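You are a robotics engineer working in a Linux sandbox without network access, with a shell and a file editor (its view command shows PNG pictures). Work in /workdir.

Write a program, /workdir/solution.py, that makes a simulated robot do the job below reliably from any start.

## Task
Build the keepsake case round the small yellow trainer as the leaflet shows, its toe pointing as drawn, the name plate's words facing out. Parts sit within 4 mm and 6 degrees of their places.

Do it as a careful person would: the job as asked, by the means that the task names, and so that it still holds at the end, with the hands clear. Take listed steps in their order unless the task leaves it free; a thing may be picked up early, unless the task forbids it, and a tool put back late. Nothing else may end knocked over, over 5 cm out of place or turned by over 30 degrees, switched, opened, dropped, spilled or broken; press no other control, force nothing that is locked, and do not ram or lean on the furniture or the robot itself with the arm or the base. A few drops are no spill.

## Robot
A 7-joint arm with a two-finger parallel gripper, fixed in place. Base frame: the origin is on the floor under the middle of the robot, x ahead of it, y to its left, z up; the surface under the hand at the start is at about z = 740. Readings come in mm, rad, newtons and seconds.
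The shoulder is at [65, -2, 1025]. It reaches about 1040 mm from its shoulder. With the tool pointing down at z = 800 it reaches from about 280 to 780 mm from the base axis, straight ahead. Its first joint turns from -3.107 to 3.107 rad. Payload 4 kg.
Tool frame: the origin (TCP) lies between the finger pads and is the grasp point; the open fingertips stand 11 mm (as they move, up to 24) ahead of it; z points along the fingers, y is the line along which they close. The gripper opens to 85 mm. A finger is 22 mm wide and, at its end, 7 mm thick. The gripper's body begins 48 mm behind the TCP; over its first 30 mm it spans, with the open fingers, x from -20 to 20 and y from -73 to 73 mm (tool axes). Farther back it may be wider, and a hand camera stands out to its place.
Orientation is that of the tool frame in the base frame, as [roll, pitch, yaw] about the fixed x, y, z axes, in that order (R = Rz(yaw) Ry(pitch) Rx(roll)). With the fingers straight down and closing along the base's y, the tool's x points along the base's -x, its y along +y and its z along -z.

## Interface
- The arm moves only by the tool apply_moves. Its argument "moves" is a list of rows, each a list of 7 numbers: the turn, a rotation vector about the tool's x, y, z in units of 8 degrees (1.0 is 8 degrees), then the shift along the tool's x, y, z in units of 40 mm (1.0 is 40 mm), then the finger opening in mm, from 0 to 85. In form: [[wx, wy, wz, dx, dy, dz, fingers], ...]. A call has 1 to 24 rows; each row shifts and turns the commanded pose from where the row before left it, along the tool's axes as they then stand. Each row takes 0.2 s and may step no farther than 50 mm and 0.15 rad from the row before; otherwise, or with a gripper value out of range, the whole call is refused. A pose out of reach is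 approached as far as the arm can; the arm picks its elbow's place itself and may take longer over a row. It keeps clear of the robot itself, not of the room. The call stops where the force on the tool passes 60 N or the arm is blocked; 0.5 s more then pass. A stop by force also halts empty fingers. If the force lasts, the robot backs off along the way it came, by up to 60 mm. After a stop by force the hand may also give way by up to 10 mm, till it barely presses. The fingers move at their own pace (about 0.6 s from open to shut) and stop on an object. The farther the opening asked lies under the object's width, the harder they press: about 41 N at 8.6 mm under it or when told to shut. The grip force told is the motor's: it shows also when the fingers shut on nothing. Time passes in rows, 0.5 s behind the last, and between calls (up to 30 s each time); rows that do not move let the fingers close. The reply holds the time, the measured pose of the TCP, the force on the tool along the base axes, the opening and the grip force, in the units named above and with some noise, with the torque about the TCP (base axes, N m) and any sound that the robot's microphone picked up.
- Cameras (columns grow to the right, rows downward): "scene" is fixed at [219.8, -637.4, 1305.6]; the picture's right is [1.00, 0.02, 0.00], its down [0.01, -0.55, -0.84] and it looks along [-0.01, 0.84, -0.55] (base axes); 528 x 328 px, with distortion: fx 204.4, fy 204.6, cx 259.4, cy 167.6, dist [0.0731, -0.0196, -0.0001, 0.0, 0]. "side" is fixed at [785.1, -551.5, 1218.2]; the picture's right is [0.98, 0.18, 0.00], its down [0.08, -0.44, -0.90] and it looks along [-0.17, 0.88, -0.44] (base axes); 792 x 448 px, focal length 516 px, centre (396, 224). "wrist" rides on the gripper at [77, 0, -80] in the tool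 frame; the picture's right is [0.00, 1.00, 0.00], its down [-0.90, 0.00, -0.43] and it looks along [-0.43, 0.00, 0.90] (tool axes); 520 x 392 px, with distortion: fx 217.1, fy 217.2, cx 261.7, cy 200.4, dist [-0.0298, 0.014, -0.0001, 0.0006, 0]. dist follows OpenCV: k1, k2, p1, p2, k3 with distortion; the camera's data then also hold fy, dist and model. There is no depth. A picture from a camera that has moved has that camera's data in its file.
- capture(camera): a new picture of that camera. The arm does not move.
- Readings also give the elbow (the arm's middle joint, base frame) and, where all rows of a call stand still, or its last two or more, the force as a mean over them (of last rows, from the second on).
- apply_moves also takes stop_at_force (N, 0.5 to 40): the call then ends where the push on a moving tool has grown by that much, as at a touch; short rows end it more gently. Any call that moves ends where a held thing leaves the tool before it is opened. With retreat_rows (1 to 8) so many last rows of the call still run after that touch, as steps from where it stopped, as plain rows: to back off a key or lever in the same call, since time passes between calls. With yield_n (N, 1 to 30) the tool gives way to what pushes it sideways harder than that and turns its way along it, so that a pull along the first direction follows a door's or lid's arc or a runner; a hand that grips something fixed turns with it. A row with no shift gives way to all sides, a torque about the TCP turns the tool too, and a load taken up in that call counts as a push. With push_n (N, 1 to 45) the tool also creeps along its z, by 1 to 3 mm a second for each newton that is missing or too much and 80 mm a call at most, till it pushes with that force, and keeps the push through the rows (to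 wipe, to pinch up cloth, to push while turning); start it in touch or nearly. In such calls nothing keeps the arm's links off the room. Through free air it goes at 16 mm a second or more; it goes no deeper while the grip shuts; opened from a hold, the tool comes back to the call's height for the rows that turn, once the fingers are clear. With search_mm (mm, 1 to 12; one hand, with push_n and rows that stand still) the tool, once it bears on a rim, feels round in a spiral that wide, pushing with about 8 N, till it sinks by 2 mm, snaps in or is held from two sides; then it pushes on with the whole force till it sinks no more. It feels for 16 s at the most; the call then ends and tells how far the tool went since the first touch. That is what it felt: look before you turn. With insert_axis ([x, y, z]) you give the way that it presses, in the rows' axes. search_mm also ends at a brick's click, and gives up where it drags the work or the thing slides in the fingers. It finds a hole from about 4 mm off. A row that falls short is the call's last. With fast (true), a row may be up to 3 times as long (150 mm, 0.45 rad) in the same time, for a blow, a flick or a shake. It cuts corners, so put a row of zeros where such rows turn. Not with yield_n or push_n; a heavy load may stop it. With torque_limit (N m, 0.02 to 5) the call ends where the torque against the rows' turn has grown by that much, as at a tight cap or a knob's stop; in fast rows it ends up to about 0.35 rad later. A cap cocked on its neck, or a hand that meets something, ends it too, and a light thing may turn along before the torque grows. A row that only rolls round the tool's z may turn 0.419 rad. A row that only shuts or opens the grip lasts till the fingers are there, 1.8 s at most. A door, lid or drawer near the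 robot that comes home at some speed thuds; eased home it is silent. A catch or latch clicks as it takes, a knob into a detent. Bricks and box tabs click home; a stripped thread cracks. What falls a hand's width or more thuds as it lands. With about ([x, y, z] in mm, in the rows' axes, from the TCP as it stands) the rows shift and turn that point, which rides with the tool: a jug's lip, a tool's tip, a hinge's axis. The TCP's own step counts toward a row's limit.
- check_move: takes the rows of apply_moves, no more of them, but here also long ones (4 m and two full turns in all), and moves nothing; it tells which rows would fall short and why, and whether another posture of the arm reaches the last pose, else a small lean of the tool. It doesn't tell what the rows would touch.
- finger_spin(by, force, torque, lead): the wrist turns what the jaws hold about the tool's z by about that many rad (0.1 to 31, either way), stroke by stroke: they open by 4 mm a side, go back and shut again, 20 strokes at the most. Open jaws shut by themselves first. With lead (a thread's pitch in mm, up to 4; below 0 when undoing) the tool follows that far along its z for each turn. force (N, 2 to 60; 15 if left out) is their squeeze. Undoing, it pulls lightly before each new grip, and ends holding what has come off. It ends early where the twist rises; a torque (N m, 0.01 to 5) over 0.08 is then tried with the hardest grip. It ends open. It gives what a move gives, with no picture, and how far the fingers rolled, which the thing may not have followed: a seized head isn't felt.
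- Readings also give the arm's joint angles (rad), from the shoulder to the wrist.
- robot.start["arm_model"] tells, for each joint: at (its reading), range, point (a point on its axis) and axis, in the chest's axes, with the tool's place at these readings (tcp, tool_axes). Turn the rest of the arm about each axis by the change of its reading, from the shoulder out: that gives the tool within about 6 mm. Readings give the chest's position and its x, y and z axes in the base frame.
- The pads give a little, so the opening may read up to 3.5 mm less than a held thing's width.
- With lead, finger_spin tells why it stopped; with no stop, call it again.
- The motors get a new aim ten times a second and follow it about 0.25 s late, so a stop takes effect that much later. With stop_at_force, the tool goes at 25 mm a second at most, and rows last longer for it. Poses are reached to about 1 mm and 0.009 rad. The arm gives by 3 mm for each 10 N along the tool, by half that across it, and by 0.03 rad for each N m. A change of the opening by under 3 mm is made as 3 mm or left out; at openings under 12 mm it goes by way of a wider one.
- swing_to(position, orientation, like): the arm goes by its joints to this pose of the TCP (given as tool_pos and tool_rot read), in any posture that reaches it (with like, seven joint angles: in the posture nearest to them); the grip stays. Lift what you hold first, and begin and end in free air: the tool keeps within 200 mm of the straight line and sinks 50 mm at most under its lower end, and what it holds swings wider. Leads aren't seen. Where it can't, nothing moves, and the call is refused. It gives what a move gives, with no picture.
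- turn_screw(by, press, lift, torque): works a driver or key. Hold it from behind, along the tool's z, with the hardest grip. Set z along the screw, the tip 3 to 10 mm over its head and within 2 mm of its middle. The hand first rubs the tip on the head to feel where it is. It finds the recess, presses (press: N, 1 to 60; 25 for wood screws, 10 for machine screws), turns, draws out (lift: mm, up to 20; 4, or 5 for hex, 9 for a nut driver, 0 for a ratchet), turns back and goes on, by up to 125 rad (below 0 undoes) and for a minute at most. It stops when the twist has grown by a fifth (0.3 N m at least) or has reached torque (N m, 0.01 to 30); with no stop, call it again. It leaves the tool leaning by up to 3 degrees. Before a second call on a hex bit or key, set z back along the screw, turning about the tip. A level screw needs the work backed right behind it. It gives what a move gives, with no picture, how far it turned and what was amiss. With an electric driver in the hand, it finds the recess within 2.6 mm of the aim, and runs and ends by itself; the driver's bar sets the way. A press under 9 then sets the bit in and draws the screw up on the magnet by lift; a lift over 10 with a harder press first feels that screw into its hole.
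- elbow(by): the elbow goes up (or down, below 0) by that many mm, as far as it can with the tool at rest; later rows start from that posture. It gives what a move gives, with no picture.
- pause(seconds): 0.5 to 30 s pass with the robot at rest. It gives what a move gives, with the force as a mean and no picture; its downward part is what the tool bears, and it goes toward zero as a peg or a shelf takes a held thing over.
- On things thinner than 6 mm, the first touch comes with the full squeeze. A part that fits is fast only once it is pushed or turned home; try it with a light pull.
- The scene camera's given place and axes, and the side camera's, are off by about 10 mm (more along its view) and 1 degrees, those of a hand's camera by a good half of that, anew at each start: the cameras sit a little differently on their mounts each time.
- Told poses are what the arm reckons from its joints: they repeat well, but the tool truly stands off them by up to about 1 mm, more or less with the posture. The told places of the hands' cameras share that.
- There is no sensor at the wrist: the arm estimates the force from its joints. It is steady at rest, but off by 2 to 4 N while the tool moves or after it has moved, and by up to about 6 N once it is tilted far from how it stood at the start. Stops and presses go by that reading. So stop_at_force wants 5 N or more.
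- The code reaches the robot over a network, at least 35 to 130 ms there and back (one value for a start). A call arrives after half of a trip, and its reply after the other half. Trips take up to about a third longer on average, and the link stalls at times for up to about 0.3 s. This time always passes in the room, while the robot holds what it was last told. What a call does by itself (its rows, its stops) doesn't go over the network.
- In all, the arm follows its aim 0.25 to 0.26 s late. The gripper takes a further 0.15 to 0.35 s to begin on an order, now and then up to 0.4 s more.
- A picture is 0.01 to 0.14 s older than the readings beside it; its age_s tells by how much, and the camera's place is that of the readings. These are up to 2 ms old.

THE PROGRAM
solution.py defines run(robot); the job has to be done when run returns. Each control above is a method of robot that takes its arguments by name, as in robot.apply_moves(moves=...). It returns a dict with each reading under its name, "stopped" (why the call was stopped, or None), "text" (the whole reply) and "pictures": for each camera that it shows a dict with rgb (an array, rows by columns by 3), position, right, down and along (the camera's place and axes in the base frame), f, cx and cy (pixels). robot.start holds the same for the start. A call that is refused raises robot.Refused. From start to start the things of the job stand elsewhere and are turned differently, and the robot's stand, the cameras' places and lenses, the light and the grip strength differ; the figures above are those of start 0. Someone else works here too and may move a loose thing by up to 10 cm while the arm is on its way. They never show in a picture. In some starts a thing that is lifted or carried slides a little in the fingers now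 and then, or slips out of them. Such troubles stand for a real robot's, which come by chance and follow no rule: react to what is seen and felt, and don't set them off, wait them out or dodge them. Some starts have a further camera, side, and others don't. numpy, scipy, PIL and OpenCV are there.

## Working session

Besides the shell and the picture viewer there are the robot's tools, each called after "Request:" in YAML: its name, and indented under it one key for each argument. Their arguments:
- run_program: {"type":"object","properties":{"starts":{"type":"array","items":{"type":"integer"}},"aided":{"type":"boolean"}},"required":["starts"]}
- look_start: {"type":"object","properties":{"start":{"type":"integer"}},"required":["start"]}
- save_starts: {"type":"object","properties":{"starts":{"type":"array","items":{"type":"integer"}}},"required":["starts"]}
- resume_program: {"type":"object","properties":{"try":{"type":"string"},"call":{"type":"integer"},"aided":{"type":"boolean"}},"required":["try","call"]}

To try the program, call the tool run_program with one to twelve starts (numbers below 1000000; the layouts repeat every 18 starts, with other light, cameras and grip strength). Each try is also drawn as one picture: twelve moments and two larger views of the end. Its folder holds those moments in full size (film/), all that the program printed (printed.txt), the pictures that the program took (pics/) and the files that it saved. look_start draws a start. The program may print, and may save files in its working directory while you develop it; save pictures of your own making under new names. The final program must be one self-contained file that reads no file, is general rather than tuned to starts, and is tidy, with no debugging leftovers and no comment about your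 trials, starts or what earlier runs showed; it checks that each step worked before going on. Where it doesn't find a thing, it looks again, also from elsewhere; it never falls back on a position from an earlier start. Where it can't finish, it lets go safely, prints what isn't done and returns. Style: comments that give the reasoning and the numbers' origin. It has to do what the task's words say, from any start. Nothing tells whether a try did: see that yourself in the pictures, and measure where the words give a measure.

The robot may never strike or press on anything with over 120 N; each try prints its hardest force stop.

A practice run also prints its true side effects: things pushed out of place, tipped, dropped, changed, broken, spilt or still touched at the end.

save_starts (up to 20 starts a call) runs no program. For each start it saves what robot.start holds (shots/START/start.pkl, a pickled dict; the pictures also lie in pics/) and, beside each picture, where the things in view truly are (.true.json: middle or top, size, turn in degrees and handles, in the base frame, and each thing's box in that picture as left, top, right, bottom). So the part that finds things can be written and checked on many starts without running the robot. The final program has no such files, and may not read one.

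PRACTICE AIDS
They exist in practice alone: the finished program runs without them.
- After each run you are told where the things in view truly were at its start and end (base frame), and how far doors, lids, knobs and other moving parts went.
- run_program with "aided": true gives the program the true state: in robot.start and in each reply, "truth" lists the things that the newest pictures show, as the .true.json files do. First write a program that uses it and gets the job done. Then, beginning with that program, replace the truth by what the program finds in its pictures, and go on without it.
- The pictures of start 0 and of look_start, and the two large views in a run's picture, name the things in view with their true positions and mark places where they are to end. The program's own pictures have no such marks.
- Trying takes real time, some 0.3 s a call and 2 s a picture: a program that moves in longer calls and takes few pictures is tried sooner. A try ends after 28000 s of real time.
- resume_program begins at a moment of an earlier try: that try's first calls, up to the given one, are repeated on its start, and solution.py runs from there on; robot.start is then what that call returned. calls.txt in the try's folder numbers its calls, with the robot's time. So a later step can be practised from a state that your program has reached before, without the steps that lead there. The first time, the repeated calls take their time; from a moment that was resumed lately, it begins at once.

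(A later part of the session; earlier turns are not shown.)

```bash
cd /workdir; cat src/c_see.py src/d_search.py src/e_fit.py
```

```text
# --------------------------------------------------------------------------- pictures

class View:
    """A picture of the wrist camera, with the hand as it stood."""

    def __init__(self, picture, tool, opening):
        self.rgb = picture['rgb']
        self.image = self.rgb.astype(np.float32)
        self.tool, self.opening = tool, opening
        self.focal = np.array([picture['f'], picture.get('fy', picture['f'])])
        self.centre = np.array([picture['cx'], picture['cy']])
        self.dist = picture.get('dist', [0.0] * 5)
        self.in_front = fingers(opening).at(tool)

    def behind(self, solids):
        """The same view, knowing of more that is in the way."""
        view = copy.copy(self)
        view.in_front = self.in_front + solids
        return view

    def keen(self):
        """The same view with the redness as a fourth colour, which is what a pane changes most."""
        view = copy.copy(self)
        view.image = np.dstack([0.7 * self.image, 400 * chroma(self)[..., 0]])
        return view

    def pixels(self, points, mount):
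        """Where points (..., 3) show; `mount` is the camera's pose in the tool frame."""
        local = carry(inv(self.tool @ mount), points)
        depth = np.maximum(local[..., 2], 1.0)
        x, y = np.clip(local[..., 0] / depth, -2, 2), np.clip(local[..., 1] / depth, -2, 2)
        k1, k2, p1, p2, k3 = self.dist
        r = x * x + y * y
        gain = 1 + r * (k1 + r * (k2 + r * k3))
        bent = [x * gain + 2 * p1 * x * y + p2 * (r + 2 * x * x),
                y * gain + p1 * (r + 2 * y * y) + 2 * p2 * x * y]
        return np.stack(bent, -1) * self.focal + self.centre

    def rays(self, mount):
        """The line of sight of every pixel, as a unit vector."""
        pixels = np.indices(self.rgb.shape[1::-1], float).T.reshape(-1, 1, 2)
        flat = cv2.undistortPoints((pixels - self.centre) / self.focal, np.eye(3), np.array(self.dist))
        rays = np.c_[flat[:, 0], np.ones(len(flat))] @ (self.tool @ mount)[:3, :3].T
        return (rays / np.linalg.norm(rays, axis=1)[:, None]).reshape(self.rgb.shape)

    def eye(self, mount):
        return (self.tool @ mount)[:3, 3]

    def shows(self, points, mount):
        """Which points (n, 3) are in the picture and not behind the fingers."""
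        pixels = self.pixels(points, mount)
        inside = ((pixels > 3) & (pixels < np.array(self.rgb.shape[1::-1]) - 4)).all(1)
        inside[inside] = ~self.in_front.hide(self.eye(mount), points[inside], slack=-1.5)
        return inside


def told_mount(picture, tool):
    """The wrist camera's pose in the tool frame as told, which is off by up to some 12 mm."""
    camera = shift(*picture['position'])
    axes = np.column_stack([picture['right'], picture['down'], picture['along']])
    camera[:3, :3] = Rotation.from_matrix(axes).as_matrix()
    return inv(tool) @ camera


def sample(image, pixels):
    """The image's values at pixels (rows, columns, 2), between the pixel centres too."""
    return cv2.remap(image, pixels.astype(np.float32), None, cv2.INTER_CUBIC,
                     borderMode=cv2.BORDER_REPLICATE)


# --------------------------------------------------------------------------- finding by colour

# Each material's log(red/green) and log(green/blue), less those of the blue-grey table.
MATERIALS = dict(table=(0, 0), white=(0.09, 0.05), pine=(0.17, 0.24), oak=(0.37, 0.37),
                 felt=(-0.06, -0.26), yellow=(0.30, 0.75))


def chroma(view):
    logs = np.log(cv2.GaussianBlur(view.rgb, (0, 0), 0.8).astype(np.float32) + 8)
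    return logs[..., :2] - logs[..., 1:]


def table_chroma(views):
    """The light's cast: the table is the least red of the greyish things, and fills much."""
    values = np.concatenate([chroma(view)[:230:2, ::2].reshape(-1, 2) for view in views])
    values = values[np.abs(values[:, 1]) < 0.15]
    return np.median(values[values[:, 0] < np.percentile(values[:, 0], 45)], axis=0)


def materials(view, cast):
    """Each pixel's nearest material, as an index; the first ratio varies half as much."""
    values = np.minimum(chroma(view) - cast, (1.0, 0.75))[:, :, None]
    return (((values - np.array(list(MATERIALS.values()))) * (2, 1)) ** 2).sum(3).argmin(2)


def ring(x0, x1, y0, y1, z, grow=0.0, count=8):
    """Points along the sides of a level rectangle that is grown by `grow`."""
    x0, x1, y0, y1 = x0 - grow, x1 + grow, y0 - grow, y1 + grow
    along = (np.arange(count) + 0.5) / count
    return ([(x0 + (x1 - x0) * t, y, z) for t in along for y in (y0, y1)]
            + [(x, y0 + (y1 - y0) * t, z) for t in along for x in (x0, x1)])


def search(marks, views, mount, cast, middle, radius, yaws, cell, taken=()):
    """The upright pose within `radius` of `middle` at which most marks show their colour.

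    Marks are groups of (materials, points of the thing). Returns the pose and the share of
    points that agree, each group counting the same and a point that isn't shown as 0.3.
    It keeps 150 mm from the poses that are `taken`.
    """
    extent = max(np.linalg.norm(np.array(points)[:, :2], axis=1).max() for _, points in marks)
    inner, border = int(radius / cell), int(extent / cell) + 1
    ticks = cell * np.arange(-inner - border, inner + border + 1.0)
    labels = [materials(view, cast) for view in views]

    def level(z):
        """For each material, the share of the views that show it at this height."""
        points = np.stack(np.broadcast_arrays(ticks[:, None], ticks, z), -1).reshape(-1, 3) + middle
        votes = np.zeros((len(MATERIALS), len(points)), np.float32)
        for view, label in zip(views, labels):
            shown = np.flatnonzero(view.shows(points, mount))
            column, row = np.round(view.pixels(points[shown], mount)).astype(int).T
            votes[label[row, column], shown] += 1
        return votes.reshape(-1, len(ticks), len(ticks))

    levels = {z: level(z) for z in {point[2] for _, points in marks for point in points}}
    layers = []
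    for names, points in marks:
        wanted = [list(MATERIALS).index(name) for name in names.split()]
        for z in {point[2] for point in points}:
            total = levels[z].sum(0)
            share = np.where(total > 0, levels[z][wanted].sum(0) / np.maximum(total, 1), 0.3)
            layers.append(((share / len(points) / len(marks)).astype(np.float32),
                           [point for point in points if point[2] == z]))
    size, best = 2 * inner + 1, (None, -1.0)
    barred = np.zeros((size, size), np.float32)
    for pose in taken:
        cv2.circle(barred, ((pose[:3, 3] - middle)[1::-1] / cell + inner).astype(int).tolist(), 150 // cell, -1, -1)
    for yaw in yaws:
        score = barred.copy()
        for layer, points in layers:
            for i, j in np.round(carry(turn(z=yaw), points)[:, :2] / cell).astype(int) + border:
                score += layer[i:i + size, j:j + size]
        score = cv2.GaussianBlur(score, (0, 0), 1.0)
        i, j = np.unravel_index(score.argmax(), score.shape)
        if score[i, j] > best[1]:
            best = shift(*middle) @ shift(cell * (i - inner), cell * (j - inner)) @ turn(z=yaw), score[i, j]
    return best


# --------------------------------------------------------------------------- measuring by edges

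class Trace:
    """A model's edges as points in one view, and how sharp the picture is across each."""

    PITCH = 0.25  # pixels between the samples across an edge

    def __init__(self, view, mount, edges, solids, reach):
        lengths = np.linalg.norm(edges[:, 1] - edges[:, 0], axis=1)
        counts = np.clip(lengths / 3, 2, 24).astype(int)
        which = np.repeat(np.arange(len(edges)), counts)
        share = np.concatenate([(np.arange(count) + 1) / (count + 1) for count in counts])
        ways = (edges[:, 1] - edges[:, 0])[which]
        points = edges[which, 0] + share[:, None] * ways
        pixels = view.pixels(points, mount)
        along = view.pixels(points + ways / lengths[which, None], mount) - pixels
        scale = np.linalg.norm(along, axis=1)
        shown = view.shows(points, mount) & ~solids.hide(view.eye(mount), points) & (scale > 0.15)
        self.view, self.points, self.pixels = view, points[shown], pixels[shown]
        self.which = which[shown]
        along = along[shown] / scale[shown, None]
        self.across = np.column_stack([along[:, 1], -along[:, 0]])
        self.offsets = np.arange(-reach, reach + self.PITCH / 2, self.PITCH)
        self.strength = np.zeros((len(self.points), len(self.offsets)), np.float32)
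        self.dark = np.zeros(len(self.points), bool)
        if shown.any():
            # The change of colour over 1.5 pixels, three lines side by side against the grain.
            spots = np.arange(-reach - 0.75, reach + 0.75 + self.PITCH / 2, self.PITCH)
            lines = self.pixels[:, None] + spots[:, None] * self.across[:, None]
            colour = sum(sample(view.image, lines + side * along[:, None]) for side in (-1, 0, 1)) / 3
            self.strength = np.linalg.norm(colour[:, 6:] - colour[:, :-6], axis=2)
            self.dark = colour[..., :3].max((1, 2)) < 60

    def slopes(self, frame, mount):
        """Pixels across each edge for a unit of step() of the thing in `frame`, and of the mount."""
        moved = [self.view.pixels(carry(frame @ step(unit) @ inv(frame), self.points), mount)
                 for unit in 0.01 * np.eye(6)]
        moved += [self.view.pixels(self.points, mount @ step(unit)) for unit in 0.01 * np.eye(6)]
        return ((np.array(moved) - self.pixels) * self.across).sum(2).T / 0.01

    def nearest(self, least):
        """For each point, the offset of the best edge, nearer ones preferred, and if there is one."""
        g, rows = self.strength, np.arange(len(self.points))
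        peak = (g[:, 1:-1] >= g[:, :-2]) & (g[:, 1:-1] > g[:, 2:]) & (g[:, 1:-1] > least)
        nearness = 1 / (1 + (2 * self.offsets[1:-1] / self.offsets[-1]) ** 2)
        k = (peak * np.sqrt(g[:, 1:-1]) * nearness).argmax(1) + 1
        a, b, c = g[rows, k - 1], g[rows, k], g[rows, k + 1]
        return self.offsets[k] + self.PITCH * (a - c) / np.minimum(2 * (a - 2 * b + c), -1e-6), peak.any(1)


class Fit:
    """Moves a model until its edges lie on those in the views.

    It is free to move by step() in `frame`, about as far as the six `spread` values say (0: not
    at all). With `hunt`, every place within that many spreads is tried before it is refined.
    """

    LEAST = 9.0   # the weakest change of colour that counts as an edge; the grain makes about 4
    NOISE = 0.6   # pixels; more than an edge point's scatter, as neighbours share their errors

    def __init__(self, edges, solids, pose, others, views, mount, frame, spread,
                 hunt=0.0, reaches=(3, 2, 1.5, 1.5), mount_spread=(0,) * 6):
        self.model, self.others, self.views = (edges, solids), others, views
        self.start, self.start_mount, self.frame = pose, mount, frame
        self.spread = np.r_[spread, mount_spread].astype(float)
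        self.change = np.zeros(12)
        if hunt:
            self.hunt(hunt)
        for reach in reaches:
            self.refine(reach)
        traces = self.traces(1.5)
        found = [trace.nearest(self.LEAST) for trace in traces]
        self.hits = np.concatenate([there & (np.abs(offset) < 0.8) for offset, there in found])
        # An edge that isn't found in deep shadow says little against the fit.
        counts = np.where(np.concatenate([trace.dark for trace in traces]) & ~self.hits, 0.3, 1)
        self.support = self.hits.sum() / max(counts.sum(), 12)
        # A model that is off along its length still finds its long edges, so those along its x and
        # along its y are also counted apart. Edges under 8 mm are too short to be told apart.
        spans = np.abs(edges[:, 1] - edges[:, 0])[np.concatenate([trace.which for trace in traces])]
        groups = [(spans.argmax(1) == way) & (spans.max(1) > 8) for way in (0, 1)]
        self.weakest = min([self.support] + [self.hits[group].sum() / counts[group].sum()
                                             for group in groups if group.sum() >= 9])

    @property
    def pose(self):
        return self.frame @ step(self.change[:6]) @ inv(self.frame) @ self.start

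    @property
    def mount(self):
        return self.start_mount @ step(self.change[6:])

    def traces(self, reach):
        edges, solids = self.model
        return [Trace(view, self.mount, carry(self.pose, edges), solids.at(self.pose) + self.others, reach)
                for view in self.views]

    def slopes(self, traces):
        frame = self.frame @ step(self.change[:6])
        return np.concatenate([trace.slopes(frame, self.mount) for trace in traces])

    def hunt(self, spreads):
        """Try a grid, about a pixel fine, over the three freedoms that move the edges most."""
        slopes = self.slopes(self.traces(1))
        if len(slopes) < 6:
            return
        sweep = np.sqrt((slopes ** 2).mean(0)) * self.spread * spreads
        free = [k for k in np.argsort(-sweep)[:3] if sweep[k] > 0]
        grid = np.array(list(itertools.product(*[
            np.linspace(-1, 1, 2 * int(min(sweep[k], 15)) + 3) * self.spread[k] * spreads for k in free])))
        reach = int(min(np.abs(slopes[:, free]).dot(grid[-1]).max(), 60)) + 2
        strength = np.concatenate([trace.strength for trace in self.traces(reach)])
        strength = strength / (strength + 2 * self.LEAST)   # a faint edge counts nearly like a bold one
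        score = -0.002 * len(slopes) * ((grid / self.spread[free]) ** 2).sum(1)
        for slope, profile in zip(slopes[:, free], strength):
            spots = np.round((grid @ slope + reach) / Trace.PITCH).astype(int)
            score += profile[np.clip(spots, 0, len(profile) - 1)]
        self.change[free] = grid[score.argmax()]

    def refine(self, reach):
        """Least squares on the edges found within `reach` pixels, stray ones weighted down."""
        traces = self.traces(reach)
        offsets, there = map(np.concatenate, zip(*[trace.nearest(self.LEAST) for trace in traces]))
        free = self.spread > 0
        slopes, offsets = self.slopes(traces)[there][:, free], offsets[there]
        prior, change = self.spread[free] ** -2, np.zeros(free.sum())
        for _ in range(5):
            weight = self.NOISE ** -2 / (1 + ((offsets - slopes @ change) / (reach / 3)) ** 2)
            normal = slopes.T @ (slopes * weight[:, None]) + np.diag(prior)
            change = np.linalg.solve(normal, slopes.T @ (weight * offsets) - prior * self.change[free])
        self.change[free] += change
        self.doubt = np.zeros(12)
        self.doubt[free] = np.sqrt(np.diag(np.linalg.inv(normal)))
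```

```bash
cd /workdir; cat src/f_things.py
```

```text
# --------------------------------------------------------------------------- the kit

def path(*points):
    """The edges from point to point."""
    return np.array(list(zip(points, points[1:])), float)


def outline(x0, x1, y0, y1, z):
    return path((x0, y0, z), (x1, y0, z), (x1, y1, z), (x0, y1, z), (x0, y0, z))


def uprights(spots, z0, z1):
    return np.array([((x, y, z0), (x, y, z1)) for x, y in spots], float)


def box_edges(x0, x1, y0, y1, z0, z1):
    return np.concatenate([outline(x0, x1, y0, y1, z1), outline(x0, x1, y0, y1, z0),
                           uprights(itertools.product((x0, x1), (y0, y1)), z0, z1)])


class Shape:
    """What a thing looks like and what room it takes, in its own frame.

    `spread` is how far it usually stands from where it is expected (a step() about its foot),
    `enough` the share of its edges that shows it to be there, `marks` as for search(), `twins`
    the turns that leave it looking much the same, though it isn't.
    """

    def __init__(self, colours, edges, solids, spread, enough=0.55, marks=None, twins=(), paint=None):
        self.colours, self.paint, self.glass = colours, paint, colours == 'glass'
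        self.edges, self.solids, self.spread = np.concatenate(edges), solids, spread
        self.enough, self.marks, self.twins = enough, marks, twins
        self.foot, self.middle = shift(z=solids.heights[0]), shift(*solids.middle[0])

    def turned(self, pose, way):
        """A pose turned about the shape's middle."""
        return pose @ self.middle @ way @ inv(self.middle)

    def squared(self, pose):
        """A pose turned about the shape's middle till its steepest axis is upright."""
        up = pose[2, :3]
        axis = np.eye(3)[np.abs(up).argmax()] * np.sign(up[np.abs(up).argmax()])
        return self.turned(pose, turn(*np.degrees(np.cross(axis, up))))


# All sizes were measured in wrist pictures of the kit. The case's frame has its origin in the
# middle of the felt on the base's top, the plate's slot towards -y. A part's is in its top.
TABLE, TRAY, FLOOR = 740.0, 749.0, 760.0   # heights of the table, both trays and the base's top
FELT, RIM, LID_TOP = (-98, 98, -40, 40), (-129.7, 129.7, -87.8, 66.5), (-128, 128, -65, 65)
POST_HEIGHT, PEG = 102.0, 13.0
FREE = 36.0   # stands in for the depth of a place that has no rim: any touch within half of it is home
NOT_OAK = 'table white pine felt yellow'

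BASE = Shape(
    'oak', [outline(*FELT, 1.3), outline(-30.5, 30.5, -78.1, -74.4, 0), outline(*RIM, 0)]
    + [outline(x - 4.8, x + 4.8, y - 4.8, y + 4.8, 0) for x in (-113, 113) for y in (-50, 50)],
    Boxes.of((*RIM, -20, 0)), (1.5, 1.5, 0.4, 0, 0, 0.5), twins=[180],
    marks=[('felt', ring(*FELT, 0, -6)), ('oak', ring(*FELT, 0, 6)),
           ('oak', ring(*RIM, 0, -6)), (NOT_OAK, ring(*RIM, -20, 8))])

# The felt, and as slight bumps the sockets and the slot: nothing should be stood on their edges.
BASE_MARKS = Boxes.of((*FELT, 0, 1.3), (-31, 31, -79, -74, 0, 0.3),
                      *[(x - 5, x + 5, y - 5, y + 5, 0, 0.3) for x in (-113, 113) for y in (-50, 50)])

# A post has grooves in its +x and +y faces, 3.8 mm wide with a mouth of 6.6 mm at the top.
GROOVES = np.concatenate([path((-3.3, 9, 0), (-3.3, 3, 0), (3.3, 3, 0), (3.3, 9, 0)),
                          path((9, -3.3, 0), (3, -3.3, 0), (3, 3.3, 0), (9, 3.3, 0)),
                          uprights([(-1.9, 9), (1.9, 9), (9, -1.9), (9, 1.9)], -POST_HEIGHT, -10)])
POST = Shape(
    'oak', [GROOVES, path((-3.3, 9, 0), (-9, 9, 0), (-9, -9, 0), (9, -9, 0), (9, -3.3, 0)),
     path((3.3, 9, 0), (9, 9, 0), (9, 3.3, 0)), box_edges(-9, 9, -9, 9, -POST_HEIGHT, 0)[4:],
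     box_edges(-4.5, 4.5, -4.5, 4.5, -POST_HEIGHT - PEG, -POST_HEIGHT)[4:]],
    Boxes.of((-9, 9, -9, 9, -POST_HEIGHT, 0), (-4.5, 4.5, -4.5, 4.5, -POST_HEIGHT - PEG, -POST_HEIGHT)),
    (1.5, 1.5, 0.3, 0, 0, 1.5))

# The back wall is a 4 mm board between two such posts, its felt and grooves towards -y.
WALL_ENDS = shift(x=-113) @ turn(z=-90), shift(x=113) @ turn(z=180)
WALL_BOARD = (-104, 104, -2, 2, -POST_HEIGHT, -2)
WALL = Shape(
    'oak felt', [box_edges(*WALL_BOARD)[:8:2]] + [carry(end, POST.edges) for end in WALL_ENDS],
    Boxes.of(WALL_BOARD) + POST.solids.at(WALL_ENDS[0]) + POST.solids.at(WALL_ENDS[1]),
    (1.5, 1.5, 0.3, 0, 0, 0.5), twins=[180],
    paint=lambda points, normals: 1 * ((normals[:, 1] < -1e-6) & (np.abs(points[:, 0]) < 104)))


def slab(colours, length, height, lean, **more):
    """A 3 mm sheet on its edge, which has play between the rails of its holder and so may lean."""
    span = (-length / 2, length / 2, -1.5, 1.5, -height, 0)
    return Shape(colours, [box_edges(*span)], Boxes.of(span), (2, 0.4, 0.3, lean, 0, 0.3), **more)


SHORT_PANE, LONG_PANE = (slab('glass', length, 100, 1.5, enough=0.45) for length in (90, 216))
PLATE = slab('yellow pine', 60, 30, 3, enough=0.65, paint=lambda points, normals: 1 * (
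    (normals[:, 1] < 0) & (np.abs(points[:, 0]) < 27) & (np.abs(points[:, 2] + 11.5) < 9)))

# The lid may lie with one side on the board, tilted by some 4 degrees.
LID = Shape(
    'oak yellow', [outline(*LID_TOP, -20), outline(-29.5, 29.5, -6.5, 6.5, -0.7)],
    Boxes.of((*LID_TOP, -36, -20), (-30, 30, -7, 7, -20, 0)), (2, 2, 2, 2, 2, 1), enough=0.72,
    paint=lambda points, normals: 1 * (points[:, 2] > -19),
    marks=[('oak', ring(*LID_TOP, -20, -7)), ('oak', ring(*LID_TOP, -20, -35)),
           (NOT_OAK, ring(*LID_TOP, -20, 14))])

# The trainer's origin is under the middle of its sole, its toe towards +x. Its edges are the seams
# between yellow and white: the toe cap, the sole's sides, the eyelet strips and the heel patch.
TRAINER = Shape(
    'yellow',
    [path((41, 19, 33.5), (50.5, 11, 34), (56.8, 1, 34.5), (57.2, -9, 34.5), (50.5, -18, 34), (41, -24, 33.5)),
     path((-54, 22, 20), (-30, 21, 19), (-10, 22, 16), (10, 25, 14), (28, 27, 13), (45, 23, 12)),
     path((-54, -22, 20), (-30, -19, 19), (-5, -21, 15.5), (15, -26, 14), (32, -29, 13), (46, -27.5, 12))]
    + [path((-22, 13 * side, 65), (-21, 20.5 * side, 64), (0, 19.5 * side, 53), (16, 18.5 * side, 44.5),
            (22, 16 * side, 41), (23, 8 * side, 41)) for side in (-1, 1)]
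    + [path((-56.5, 22 * side, 22), (-56.5, 22 * side, 47)) for side in (-1, 1)],
    Boxes.of((-80, -22, -19, 19, 0, 62), (-22, 10, -18, 18, 0, 44), (10, 70, -20, 15, 0, 30),
             (-84, -76, -8, 8, 0, 73)),
    (2, 2, 0.4, 0, 0, 1.5), enough=0.66, twins=[180],
    marks=[('yellow', [(x, y, 36) for x in (-40, -20, 0, 20) for y in (-23, 23)] + [(34, y, 36) for y in (-14, 0, 14)]),
           ('white', [(68, y, 26) for y in (-12, 0, 12)] + [(76, 0, 26)]),
           ('white pine', [(x, 0, 52) for x in (-10, 0, 10)]),
           ('pine table oak felt', ring(-84, 84, -32, 32, 26, 14, 4))])

# The rack holds the wall and the panes, the board the posts and the plate; the trainer stands on it.
RACK_TOP, BOARD_TOP = (-145, 145, -100, 100), (-135, 135, -150, 150)
RACK = Shape(
    'pine', [outline(*RACK_TOP, 0)],
    Boxes.of((*RACK_TOP, -9, 0), *[(x - 13, x + 13, 57, 83, 0, 16) for x in (-113, 113)],
             *[(x - half, x + half, y + 2 * side, y + 8 * side, 0, 18)
               for x, y, half in ((0, 0, 70), (-70, -70, 30), (70, -70, 30)) for side in (-1, 1)]),
    (2, 2, 0.3, 0, 0, 0.7),
    marks=[('pine white', ring(*RACK_TOP, 0, -7)), ('pine white', ring(*RACK_TOP, 0, -50)),
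           ('table white oak', ring(*RACK_TOP, 0, 7))])
BOARD = Shape(
    'pine', [outline(*BOARD_TOP, 0)],
    Boxes.of((*BOARD_TOP, -9, 0), *[(x - 13, x + 13, -88, -62, 0, 16) for x in (-105, -45)],
             *[(-95, -55, -128 + 2 * side, -128 + 8 * side, 0, 9) for side in (-1, 1)]),
    (2, 2, 0.3, 0, 0, 0.7),
    marks=[('pine oak', ring(*BOARD_TOP, 0, -7)), ('pine', ring(*BOARD_TOP, 0, -25)),
           ('table white oak', ring(*BOARD_TOP, 0, 7))])

# The leaflet's origin is the middle of its foot; it leans back (+y) by 25 degrees.
LEAFLET = Shape(
    'white oak yellow felt', [carry(turn(x=-25), path((-210, 0, 292), (-210, 0, 0), (210, 0, 0), (210, 0, 292)))],
    Boxes.of((-212, 212, -3, 6, 0, 295)).at(turn(x=-25)), (3, 3, 0, 0, 0, 1), enough=0.0,
    marks=[('white', [(x, 3, 6) for x in range(-200, 201, 25)]),
           ('table pine oak', [(x, -10, 6) for x in range(-200, 201, 25)]),
           ('white', [(x, 0.466 * z, z) for x in (-200, 200) for z in (30, 70)]),
           ('table pine oak', [(x, 0.466 * z, z) for x in (-224, 224) for z in (30, 70)])])


class Thing:
    """A thing and where it is: `local` is its pose on its `bearer`, which it moves with.

    A thing that stands by itself has no bearer; `level` is the height of its origin then.
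    """

    def __init__(self, name, shape, level=None, marks=()):
        self.name, self.shape, self.level, self.marks = name, shape, level, list(marks)
        self.bearer = self.local = None

    @property
    def pose(self):
        return self.local if self.bearer is None else self.bearer.pose @ self.local

    def put(self, pose, bearer=None):
        self.bearer, self.local = bearer, pose if bearer is None else inv(bearer.pose) @ pose


class Part(Thing):
    """A thing that goes into the case.

    `places` are the poses in the case that are equally right, `entry` is how deep it goes in.
    `holder` and `home` say where the kit keeps it, `sunk` how deep it stands in there.
    `grips` are for when it stands, `holds` as for odd_grips().
    """

    def __init__(self, name, shape, places, entry, grips, holds=(), holder=None, home=None, sunk=FREE, level=None):
        super().__init__(name, shape, level)
        self.places, self.entry, self.grips, self.holds = places, entry, grips, holds
        self.holder, self.home, self.sunk = holder, home, sunk
        self.grip = self.place = None   # as chosen by Job.plan()
        self.taken_from = None          # the pose and the bearer before it was last picked up
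        self.as_gripped = None          # how it looked in the fingers before it was lifted
        self.lost_at = None             # where it was last known to be, till it is seen again
        self.astray = False             # whether it may lie any way
        self.doubtful = False           # whether it has been dropped or missed before

    def miss(self):
        """It wasn't where it seemed to be. Once, it may have been moved; twice, it has fallen."""
        self.astray, self.doubtful = self.astray or self.doubtful, True


class Grip:
    """The tool's pose on a part, for a `spot` of the part that is to lie `depth` behind the tips.

    `taking` and `leaving` are the open hand's poses from the grip outwards, for a part that has fallen.
    """

    def __init__(self, spot, heading, lean, width, cost, depth=11.0, play=22.0):
        self.width, self.cost = width, cost
        self.pose = spot @ pointing_down(heading, lean) @ shift(z=depth - fingertip(width))
        self.opening = min(width + play, 78)
        self.taking = self.leaving = np.array([shift(z=back) @ self.pose for back in (0, 15, 30, 45)])

    def holds(self, gap):
        """Whether the fingers are on the part; the pads may give by 3.5 mm, empty they read under 1."""
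        return max(self.width - 3.5, 1.0) < gap < self.width + 2


def edge_grips(width, offsets):
    """From above, 25 mm down a top edge. Upright and central is best: the part can't swing then."""
    return [Grip(shift(x, 0, -25), heading, lean, width, abs(lean) / 10 + abs(x) / 15)
            for x in offsets for heading in (0, 180) for lean in range(-40, 21, 10)]


POST_GRIPS = [Grip(shift(z=-22), heading, lean, 18, abs(lean) / 10)
              for heading in (0, 90, 180, 270) for lean in range(-40, 21, 10)]
# The case leaves no room to take the trainer by its sides, so the heel's wall is pinched. That
# wall is 7 mm thick and slopes by 7 degrees; with the pads along it, the trainer hangs level.
HEEL = shift(-76.5, 0, 55)
TRAINER_GRIPS = [Grip(HEEL @ turn(y=7), heading, lean, 7, abs(lean) / 8)
                 for heading in (90, 270) for lean in range(-30, 21, 10)]
# The slot is 25 mm from the long pane, too near for the fingers' links: the plate goes by its ends.
PLATE_GRIPS = [Grip(shift(0, y, -5), heading, lean, 60, abs(lean) / 15 + abs(y) / 6)
               for y in (0, -4) for heading in (90, 270) for lean in range(-25, 26, 5)]
# The lid's handle is taken across or by its ends, whichever lets the tool lean out to reach it.
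LID_GRIPS = [Grip(shift(z=-6 if abs(lean) < 25 else -3), heading, lean, width, abs(lean) / 15 + width / 60)
             for heading, width in ((0, 14), (90, 60), (180, 14), (270, 60)) for lean in range(-50, 21, 10)]


@functools.cache
def odd_grips(part):
    """Grips from all sides on a fallen part, the cheaper the more of the pads is on it.

    Its holds are (point, heading, width, slope, how far the fingertips may go past the point crosswise).
    """
    pad = np.array(list(itertools.product(np.arange(-10.75, 11, 0.5), [0], np.arange(-19.75, 0, 0.5))))
    solids, grips = part.shape.solids, []
    for (point, heading, width, slope, beyond), lean in itertools.product(part.holds, range(-180, 180, 10)):
        along, across = np.abs(turn(z=lean)[:2, 0])
        depth = np.clip((beyond - 11 * along) / max(across, 1e-6), -40, 11)
        grip = Grip(shift(*point) @ turn(y=slope), heading, lean, width, abs(point[0]) / 40, depth, play=12)
        area = min(solids.contain(carry(grip.pose, pad + (0, side * (width / 2 - 0.2), fingertip(width)))).sum()
                   for side in (-1, 1)) / 4
        if area > (10 if part.shape is PLATE else 80) and hand(grip.opening).at(grip.pose).gap(solids) > 1:
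            grip.cost += 2 * np.log2(440 / area)
            grip.taking = grip.leaving = np.array([grip.pose @ shift(z=-back) for back in (0, 15, 30, 45)])
            grips.append(grip)
    return grips


def scoops(pane, ground):
    """Grips on a pane that the hand can't line up with as it lies; it is too wide for the jaws.

    One pad goes under an edge at a slant, and raises it till the pane stands between the fingers.
    """
    for side in (0, 90, 180, 270):
        # In the hinge's frame, z leads from the far edge to the near one and y is up from the underside.
        frame = pane.shape.middle @ turn(y=side)
        frame = frame @ turn(z=180 * ((pane.pose @ frame)[2, 1] < 0))
        half, _, depth = np.abs(frame[:3, :3]).T @ pane.shape.solids.half[0]
        hinge, pushes = frame @ shift(0, -1.5, -depth), np.arange(0, 101, 2)
        ahead = carry(pane.pose @ hinge, [[(x, 0, -push) for push in pushes] for x in np.arange(-half, half, 3)])
        stop = min(pushes[(ground.room(ahead) < -3).any(0)], default=np.inf)
        # About a hinge that slopes by much, a pane doesn't swing.
        slants = (20, 35, 45, 60, 72, 82) if abs((pane.pose @ hinge)[2, 0]) < 0.45 else (20,)
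        for along, slant, lean in itertools.product(np.linspace(11 - half, half - 11, 2 * int(half / 20) + 1),
                                                    slants, (-20, 0, 20)):
            yield from scoop(pane, ground, hinge @ shift(along), 2 * depth, stop, slant, lean, abs(along) / 30)


def scoop(pane, ground, hinge, span, stop, slant, lean, cost):
    """One such grip, for either side of the camera, if it can work; the pane slides for `stop` if pushed."""

    def pad(raised, pushed, overlap):
        """The end of the pad, with the edge on it; its z points back along the finger."""
        edge = hinge @ shift(z=-pushed) @ turn(x=-raised) @ shift(z=span)
        return edge @ turn(x=raised - slant) @ shift(z=-overlap) @ turn(y=lean)

    # It reaches as far under the edge as the ground allows; on a flat pane it only meets the edge's face.
    tip = list(itertools.product((-11, 0, 11), (0, -4, -7.5), [0]))
    overlap = next((overlap for overlap in np.arange(12, -2.1, -0.5) if all(
        ground.room(carry(pane.pose @ pad(0, pushed, overlap), tip)).min() > 0.6 for pushed in (-8, 3))), None)
    if overlap is None:
        return
    # A pad that is within 43 degrees of upright just pushes a level pane along, unless something stops
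    # that. Each degree of the pane's slope allows half a degree more.
    rise, slope = np.degrees(np.arcsin((pane.pose @ [pad(0, 0, 0), hinge])[[0, 1], 2, [1, 2]]))
    pressed = overlap < 1 or rise + slope / 2 < 43
    push = stop if pressed else 0
    if push == np.inf:
        return
    # The pad gains on the edge as it rises, so that the edge can't slip off it.
    way = [pad(share * (slant - 10), push + 3 + 8 * share, overlap) for share in np.linspace(1, 0, 6)]
    way = [shift(*-8 * (way[0] @ turn(y=-lean))[:3, 2]) @ way[0], *way,
           pad(0, -4 - overlap * np.cos(np.radians(slant)), overlap)]
    cost += 5 + slant / 15 + abs(lean) / 10 + 16 / (overlap + 4) + span / 60 + 6 * pressed + push / 30
    for heading in (0, 180):
        # It is taken to be as deep in the hand as it can get; by how much it isn't is felt later.
        grip = Grip(hinge @ shift(0, 1.5, span - overlap - 20) @ turn(y=lean), heading, 0, 3, cost, depth=0, play=29)
        grip.taking = way @ shift(0, grip.opening / 2, fingertip(grip.opening)) @ pointing_down(heading)
        yield grip


def face_holds(xs, zs):
    return [((x, 0, z), heading, 3, 0, 99) for x in xs for z in zs for heading in (0, 180)]


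# The fingertips stop 2 mm short of what a post lies on, and just short of the wall's board. For
# the thin plate they go down till they touch.
POST_HOLDS = [((0, 0, z), heading, 18, 0, beyond)
              for z in (-22, -50, -80) for heading in (0, 90, 180, 270) for beyond in (99, 7, 3)]
WALL_HOLDS = ([((x, 0, z), heading, 4, 0, 99) for x in (-50, 0, 50) for z in (-22, -82) for heading in (0, 180)]
              + [((x, 0, z), heading, 18, 0, -2.5 if heading % 180 else 99)
                 for x in (-113, 113) for z in (-22, -55) for heading in (0, 90, 180, 270)])
PLATE_HOLDS = (face_holds((-24, 0, 24), (-3, -15, -27))
               + [((0, 0, z), heading, 60, 0, beyond) for z in (-10, -15, -20) for heading in (90, 270) for beyond in (99, 2.3)]
               + [((x, 0, -15), heading, 30, 90, 1.8) for x in (-15, 0, 15) for heading in (90, 270)])


def kit():
    """The leaflet, the base and the trays; and the parts in the leaflet's order."""
    base, leaflet = Thing('base', BASE, FLOOR), Thing('leaflet', LEAFLET, TABLE)
    # What stands on a tray at the start tells which way round it is.
    rack = Thing('rack', RACK, TRAY, [('oak felt', [(x, 70, 70) for x in range(-113, 114, 28)])])
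    board = Thing('board', BOARD, TRAY, [('oak', [(x, -75, z) for x in (-105, -45) for z in (50, 90)])])

    def either_way(pose):
        return [pose, pose @ turn(z=180)]

    def pane(name, shape, place, home):
        holds = face_holds(np.linspace(-1, 1, 5) * (shape.solids.half[0, 0] - 12), (-12, -50, -88))
        return Part(name, shape, either_way(place), POST_HEIGHT, edge_grips(3, (0, -15, 15)), holds, rack, home, 18)

    def post(name, place, x):
        return Part(name, POST, [place], PEG, POST_GRIPS, POST_HOLDS, board, shift(x, -75, 118), 16)

    parts = [
        Part('back wall', WALL, [shift(0, 50, POST_HEIGHT)], PEG, edge_grips(4, (0, -15, 15)),
             WALL_HOLDS, rack, shift(0, 70, 118), 16),
        post('left post', shift(-113, -50, POST_HEIGHT), -105),
        post('right post', shift(113, -50, POST_HEIGHT) @ turn(z=90), -45),
        Part('trainer', TRAINER, [shift(0.7, 0.7, 1)], FREE, TRAINER_GRIPS, level=TRAY),
        pane('left pane', SHORT_PANE, shift(-113, 0, 100) @ turn(z=90), shift(-70, -70, 100)),
        pane('right pane', SHORT_PANE, shift(113, 0, 100) @ turn(z=90), shift(70, -70, 100)),
        pane('long pane', LONG_PANE, shift(0, -50, 100), shift(0, 0, 100)),
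        Part('name plate', PLATE, [shift(0, -76.25, 22)], 8, PLATE_GRIPS,
             PLATE_HOLDS, board, shift(-75, -128, 30), 9),
        Part('lid', LID, either_way(shift(z=128)), 5, LID_GRIPS, level=TRAY + 36)]
    return [leaflet, base, board, rack], parts
```

```bash
cd /workdir; cat src/f_zlost.py
```

```text
# --------------------------------------------------------------------------- finding what has fallen

def tinted(colour, panes):
    """A colour as it shows through a number of panes, each of which pulls it towards blue-green."""
    return (-0.14, 0.06) + 0.68 ** panes * (np.array(colour) - (-0.14, 0.06))


class Clues:
    """Where a view shows colours that the known things don't account for.

    `known` are (boxes, their materials). For each material that is `wanted`, `odds` tells pixel by
    pixel how much better it fits there than what is known, as a logarithm.
    """

    def __init__(self, view, mount, cast, known, wanted):
        self.view, self.mount, self.eye = view, mount, view.eye(mount)
        rays, size = view.rays(mount)[::2, ::2], view.rgb.shape[1::-1]
        depths = {}
        for boxes, names in known + [(view.in_front, 'mixed')]:
            depth = boxes.depth(self.eye, rays.reshape(-1, 3), slack=-7 * (names == 'mixed'))
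            depth = cv2.resize(depth.reshape(rays.shape[:2]), size, interpolation=cv2.INTER_NEAREST)
            depths[names] = np.minimum(depths.get(names, np.inf), depth)
        glass = depths.pop('glass', np.inf)
        self.depth = np.min(list(depths.values()), axis=0)
        seen = np.minimum(cv2.GaussianBlur(chroma(view), (0, 0), 0.8) - cast, (1.0, 0.75))

        def around(mask):
            return cv2.dilate(mask.astype(np.uint8), np.ones((5, 5))) > 0

        def like(one, two):
            """From 0 to 1, for a range of colours. Strong ones vary more, the second ratio twice as much."""
            spread = (0.012 + 0.06 * np.linalg.norm(two)) * np.array([1, 2])
            off, way = (seen - one) / spread, (two - one) / spread + 1e-6
            return np.exp(-0.5 * ((off - np.clip(off @ way / (way @ way), 0, 1)[..., None] * way) ** 2).sum(2))

        glazed, bare = around(glass < self.depth), around(glass >= self.depth)

        def shows(name, panes=0):
            """Whether a material shows, through the known panes and `panes` more."""
            colour = np.array(MATERIALS[name])
            plain = like(tinted(colour, 0.6), tinted(colour, 1.6)) if panes else like(0.75 * colour, 1.2 * colour)
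            return np.maximum(bare * plain, glazed * like(tinted(colour, 1.5 * panes), tinted(colour, 1.4 + 1.5 * panes)))

        zones = {name: np.any([around(depth == self.depth) for names, depth in depths.items() if name in names], axis=0)
                 for name in MATERIALS if any(name in names for names in depths)}
        usual = np.max([zone * shows(name) for name, zone in zones.items()], axis=0).clip(0.15)
        odds = [np.max([zone * shows(name, 1) for name, zone in zones.items()], axis=0) if sought == 'glass'
                else shows(sought) for sought in wanted]
        # A pane may mirror anything, so any strange colour is as likely with it as without.
        least = 0.2 if wanted == ['glass'] else 0.05
        self.odds = np.log((least + np.array(odds)) / (0.05 + usual)).astype(np.float32)
        # What the known panes mirror may hide a dark thing behind them.
        self.odds[:, glazed] = np.maximum(self.odds, 0.2 * self.odds)[:, glazed]
        # Nothing is gained on things of many colours. Glass isn't told from the blend along a rim.
        mixed = around(depths['mixed'] == self.depth)
        self.odds[:, mixed] = self.odds[:, mixed].clip(max=0)
        if wanted == ['glass']:
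            self.odds[:, mixed | (sum(around(depth == self.depth) for depth in depths.values()) > 1)] = 0
        self.odds[:, view.image.mean(2) < 14] = 0

    def softened(self, width, strict):
        """A copy in which the odds are a mean over `width` mm at the table, those below 0 scaled by `strict`."""
        clues = copy.copy(self)
        pixels = 0.4 * width * self.view.focal[0] / (self.eye[2] - TABLE)
        clues.odds = np.array([cv2.GaussianBlur(np.maximum(odds, strict * odds), (0, 0), pixels) for odds in self.odds])
        return clues

    def score(self, points, normals, kinds):
        """The odds summed over the pixels that a skin covers; a normal is as long as its patch is large."""
        sight = self.eye - points
        distance = np.linalg.norm(sight, axis=-1)
        area = np.maximum((normals * sight).sum(-1), 0) / distance ** 3
        pixels = np.round(self.view.pixels(points, self.mount)).astype(int)
        column, row = np.moveaxis(np.clip(pixels, 0, np.array(self.depth.shape[::-1]) - 1), -1, 0)
        shown = (pixels[..., 0] == column) & (pixels[..., 1] == row) & (distance < self.depth[row, column] + 2)
        return (area * shown * self.odds[kinds, row, column]).sum(-1) * self.view.focal.prod()


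def skin(solids, pitch):
    """Points on the faces of boxes, about `pitch` apart, and normals as long as their share of the area."""
    points, normals = [], []
    for middle, axes, half in zip(solids.middle, solids.axes, solids.half):
        counts = np.ceil(2 * half / pitch).astype(int)
        for way, side in itertools.product(range(3), (-1, 1)):
            ticks = [[side] if k == way else (2 * np.arange(n) + 1) / n - 1 for k, n in enumerate(counts)]
            face = np.stack(np.meshgrid(*ticks), -1).reshape(-1, 3) * half @ axes.T + middle
            points.append(face)
            normals.append(np.tile(side * axes[:, way] * 4 * half.prod() / half[way] / len(face), (len(face), 1)))
    points, normals = np.concatenate(points), np.concatenate(normals)
    return points, normals


class Cover:
    """Rates poses of a shape by how well it covers the clues, and by whether it could lie so.

    The shape is taken as points, `fine` of them along its diagonal. While a pose is still far off,
    what speaks against it counts only by the share `strict`.
    """

    def __init__(self, shape, clues, ground, fine, strict=1.0):
        self.size = np.linalg.norm(np.ptp(shape.edges.reshape(-1, 3), axis=0))
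        points, normals = skin(shape.solids, self.size / fine)
        outer = ~shape.solids.contain(points + 0.5 * normals / np.linalg.norm(normals, axis=1)[:, None])
        self.points, self.normals = points[outer], normals[outer]
        self.kinds = shape.paint(self.points, self.normals) if shape.paint else 0
        self.clues, self.ground = [clue.softened(self.size / fine, strict) for clue in clues], ground
        # What a perfect match would score, were the odds 1.
        self.worth = np.linalg.norm(self.normals, axis=1).sum() / 4 * sum(
            (clue.view.focal[0] / (clue.eye[2] - TABLE)) ** 2 for clue in clues)

    def spots(self, poses):
        return spread_over(poses, self.points)

    def __call__(self, poses):
        spots, normals = self.spots(poses), self.normals @ poses[:, :3, :3].transpose(0, 2, 1)
        score = sum(clue.score(spots, normals, self.kinds) for clue in self.clues) / self.worth
        room = self.ground.room(spots)
        # It neither floats nor sinks in, and it rather lies low.
        return (score - 0.004 * np.maximum(room.min(1) - 2, 0) - 0.1 * np.clip(-room - 1, 0, 10).mean(1)
                - 0.001 * (spots[..., 2].mean(1) - TABLE))


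class Ground:
    """The height of what is known, in cells of 2 mm round a point."""

    def __init__(self, solids, middle, radius=500):
        self.corner, self.heights = middle[:2] - radius, np.full((radius, radius), TABLE, np.float32)
        points = skin(solids, 1.5)[0]
        np.maximum.at(self.heights, self.cells(points), points[:, 2])

    def cells(self, points):
        cells = np.clip((points[..., :2] - self.corner) / 2, 0, len(self.heights) - 1).astype(int)
        return cells[..., 0], cells[..., 1]

    def room(self, points):
        return points[..., 2] - self.heights[self.cells(points)]

    def snapped(self, shape, pose):
        """What is nearly square on level ground is exactly so; the pictures tell that to only some 6 mm."""
        flat, points = shape.squared(pose), skin(shape.solids, 8)[0]
        spots = carry(flat, points)
        room = self.room(spots[spots[:, 2] < spots[:, 2].min() + 0.3])
        flat = shift(z=-room.min()) @ flat
        return flat if np.ptp(room) < 0.5 and np.abs(carry(flat, points) - carry(pose, points)).max() < 7 else pose

    def level_spots(self, shape, way, frames):
        """Poses, turned by `way` and any yaw, in which a shape rests on level ground with room round it."""
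        # The table's edges aren't known, but between the things that stand on it there is table.
        firm = cv2.fillConvexPoly(np.zeros(self.heights.shape, np.uint8), cv2.convexHull(
            np.argwhere(self.heights.T > TABLE).astype(np.int32)), 1) > 0
        firm = minimum_filter(firm, 9) & (maximum_filter(self.heights, 9) == minimum_filter(self.heights, 9))
        start = way @ inv(shape.middle)
        start = shift(z=-shape.solids.at(start).heights[0]) @ start
        points = carry(start, skin(shape.solids, 12)[0])
        grid = [shift(x, y) for x in range(-180, 181, 36) for y in range(-180, 181, 18)]
        poses = (np.array(frames)[:, None, None] @ np.array(grid)[:, None]
                 @ [turn(z=yaw) for yaw in range(0, 360, 20)]).reshape(-1, 4, 4)
        feet = self.cells(spread_over(poses, points[points[:, 2] < 0.3]))
        poses[:, 2, 3] = self.heights[feet].min(1)
        poses = poses[firm[feet].all(1) & (np.ptp(self.heights[feet], axis=1) < 0.5) & (poses[:, 2, 3] < FLOOR + 2)]
        spots = spread_over(poses, points)
        beside = maximum_filter(self.heights, 21)[self.cells(spots)].max(1)
        return poses[(self.room(spots).min(1) > -0.5) & (beside < poses[:, 2, 3] + 25)] @ start


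def likely_poses(shape, clues, ground, middle, radius, guesses=()):
    """The poses, lying any way, in which a shape best covers the clues; the best comes first.

    Thousands of random poses climb uphill in ever smaller steps, and the worse ones drop out.
    """
    random = np.random.default_rng(0)
    cover = Cover(shape, clues, ground, 7, 0.3)
    places = np.r_[middle[:2], TABLE] + random.uniform((-radius, -radius, 0), (radius, radius, 150), (200000, 3))
    promise = sum(np.max([clue.score(places[:, None], (clue.eye - places)[:, None], kind)
                          for kind in range(len(clue.odds))], axis=0) for clue in cover.clues)
    poses = np.tile(np.eye(4), (4000, 1, 1))
    poses[:, :3, 3] = places[np.argsort(-promise)[:8000:2]]
    poses[:, :3, :3] = Rotation.random(len(poses), random).as_matrix()
    # Half of them start square to the table, as things mostly lie.
    poses[::2, :3, :3] = (Rotation.from_euler('z', random.uniform(0, 7, (2000, 1))).as_matrix()
                          @ SQUARE_TURNS[random.integers(24, size=2000), :3, :3])
    poses = poses @ inv(shape.middle)
    poses[:, 2, 3] -= ground.room(cover.spots(poses)).min(1).clip(0)
    for keep, rounds, fine, strict in ((800, 20, 7, 0.2), (200, 50, 10, 0.5), (40, 150, 20, 1.0)):
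        cover = Cover(shape, clues, ground, fine, strict)
        scores = cover(poses)
        poses = np.array([*poses[np.argsort(-scores)[:keep]], *guesses])
        scores, count = cover(poses), len(poses)
        for _ in range(rounds):
            # A step moves some of the freedoms, by little or much; now and then it turns the shape over.
            steps = random.normal(size=(count, 6)) * (random.random((count, 6)) < 0.5) * random.lognormal(size=(count, 1))
            moves = np.tile(np.eye(4), (count, 1, 1))
            moves[:, :3, 3] = steps[:, :3] * cover.size / fine / 5
            moves[:, :3, :3] = Rotation.from_rotvec(steps[:, 3:] / fine).as_matrix()
            over = random.random(count) < 0.15
            moves[over] = SQUARE_TURNS[random.integers(24, size=over.sum())]
            moved = shape.turned(poses, moves)
            tried = cover(moved)
            poses[tried > scores], scores = moved[tried > scores], np.maximum(tried, scores)
    return poses[np.argsort(-scores)], cover


SQUARE_TURNS = np.array([turn(*vector) for vector in Rotation.create_group('O').as_rotvec(degrees=True)])


def best_fit(shape, poses, cover, views, mount, others):
    """Refine the best few of `poses` by their edges, each also in the ways round that look alike."""
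    starts = []
    corners = shape.solids.half[0] * list(itertools.product((-1, 1), repeat=3))
    for pose in poses:
        spots = carry(pose @ shape.middle, corners)
        if len(starts) < 4 and all(np.linalg.norm(spots[:, None] - other, axis=2).min(1).max() > 5 for _, other in starts):
            starts.append((pose, spots))
    if shape.glass:
        views = [view.keen() for view in views]

    def refined(pose, spread=(4, 4, 4, 6, 6, 6), **options):
        fit = Fit(shape.edges, shape.solids, pose, others, views, mount, pose @ shape.middle, spread, **options)
        fit.colours = cover(fit.pose[None])[0]
        return fit

    def merit(fit):
        return fit.support + 0.5 * fit.colours / max(cover(poses[:1])[0], 0.25)

    best = max((refined(pose, reaches=reaches) for pose, _ in starts
                for reaches in ((9, 6, 4, 3, 2, 1.5), (3, 3, 2, 1.5))), key=merit).pose
    alike = [way for way in SQUARE_TURNS if np.abs(np.abs(way[:3, :3]) @ corners[-1] - corners[-1]).max() < 6]
    # Edges that run side by side may have caught it askew, so it is also tried square to the table.
    square = [refined(shape.turned(shape.squared(best), way), (4, 4, 4, 1, 1, 1), hunt=2.5).pose for way in alike]
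    return max((refined(pose) for pose in square + [shape.turned(best, way) for way in alike]), key=merit)


def by_its_grooves(pose, views, mount, others):
    """A post's pose, turned so that the two faces with dark middle stripes are its +x and +y."""
    ways, stripes = [pose @ turn(z=90 * k) for k in range(4)], []
    for way in ways:
        face, seen = carry(way, [[(9, y, z) for y in np.arange(-6.5, 7)] for z in range(-90, -14, 5)]), []
        for view in views:
            eye = carry(inv(way), view.eye(mount))
            shown = view.shows(face[:, 7], mount) & ~others.hide(view.eye(mount), face[:, 7])
            if eye[0] - 9 > max(0.6 * abs(eye[1]), 0.2 * abs(eye[2] + 50)) and shown.sum() > 4:
                light = np.log(np.median(sample(view.image, view.pixels(face[shown], mount)).sum(2), axis=0) + 20)
                seen.append(min(light[:4].max(), light[-4:].max()) - light[4:-4].min())
        stripes.append(max(seen, default=0.5))   # a groove makes about 1, a plain face 0
    note('grooves', np.array(stripes))
    return ways[np.argmax(stripes + np.roll(stripes, -1))]
```

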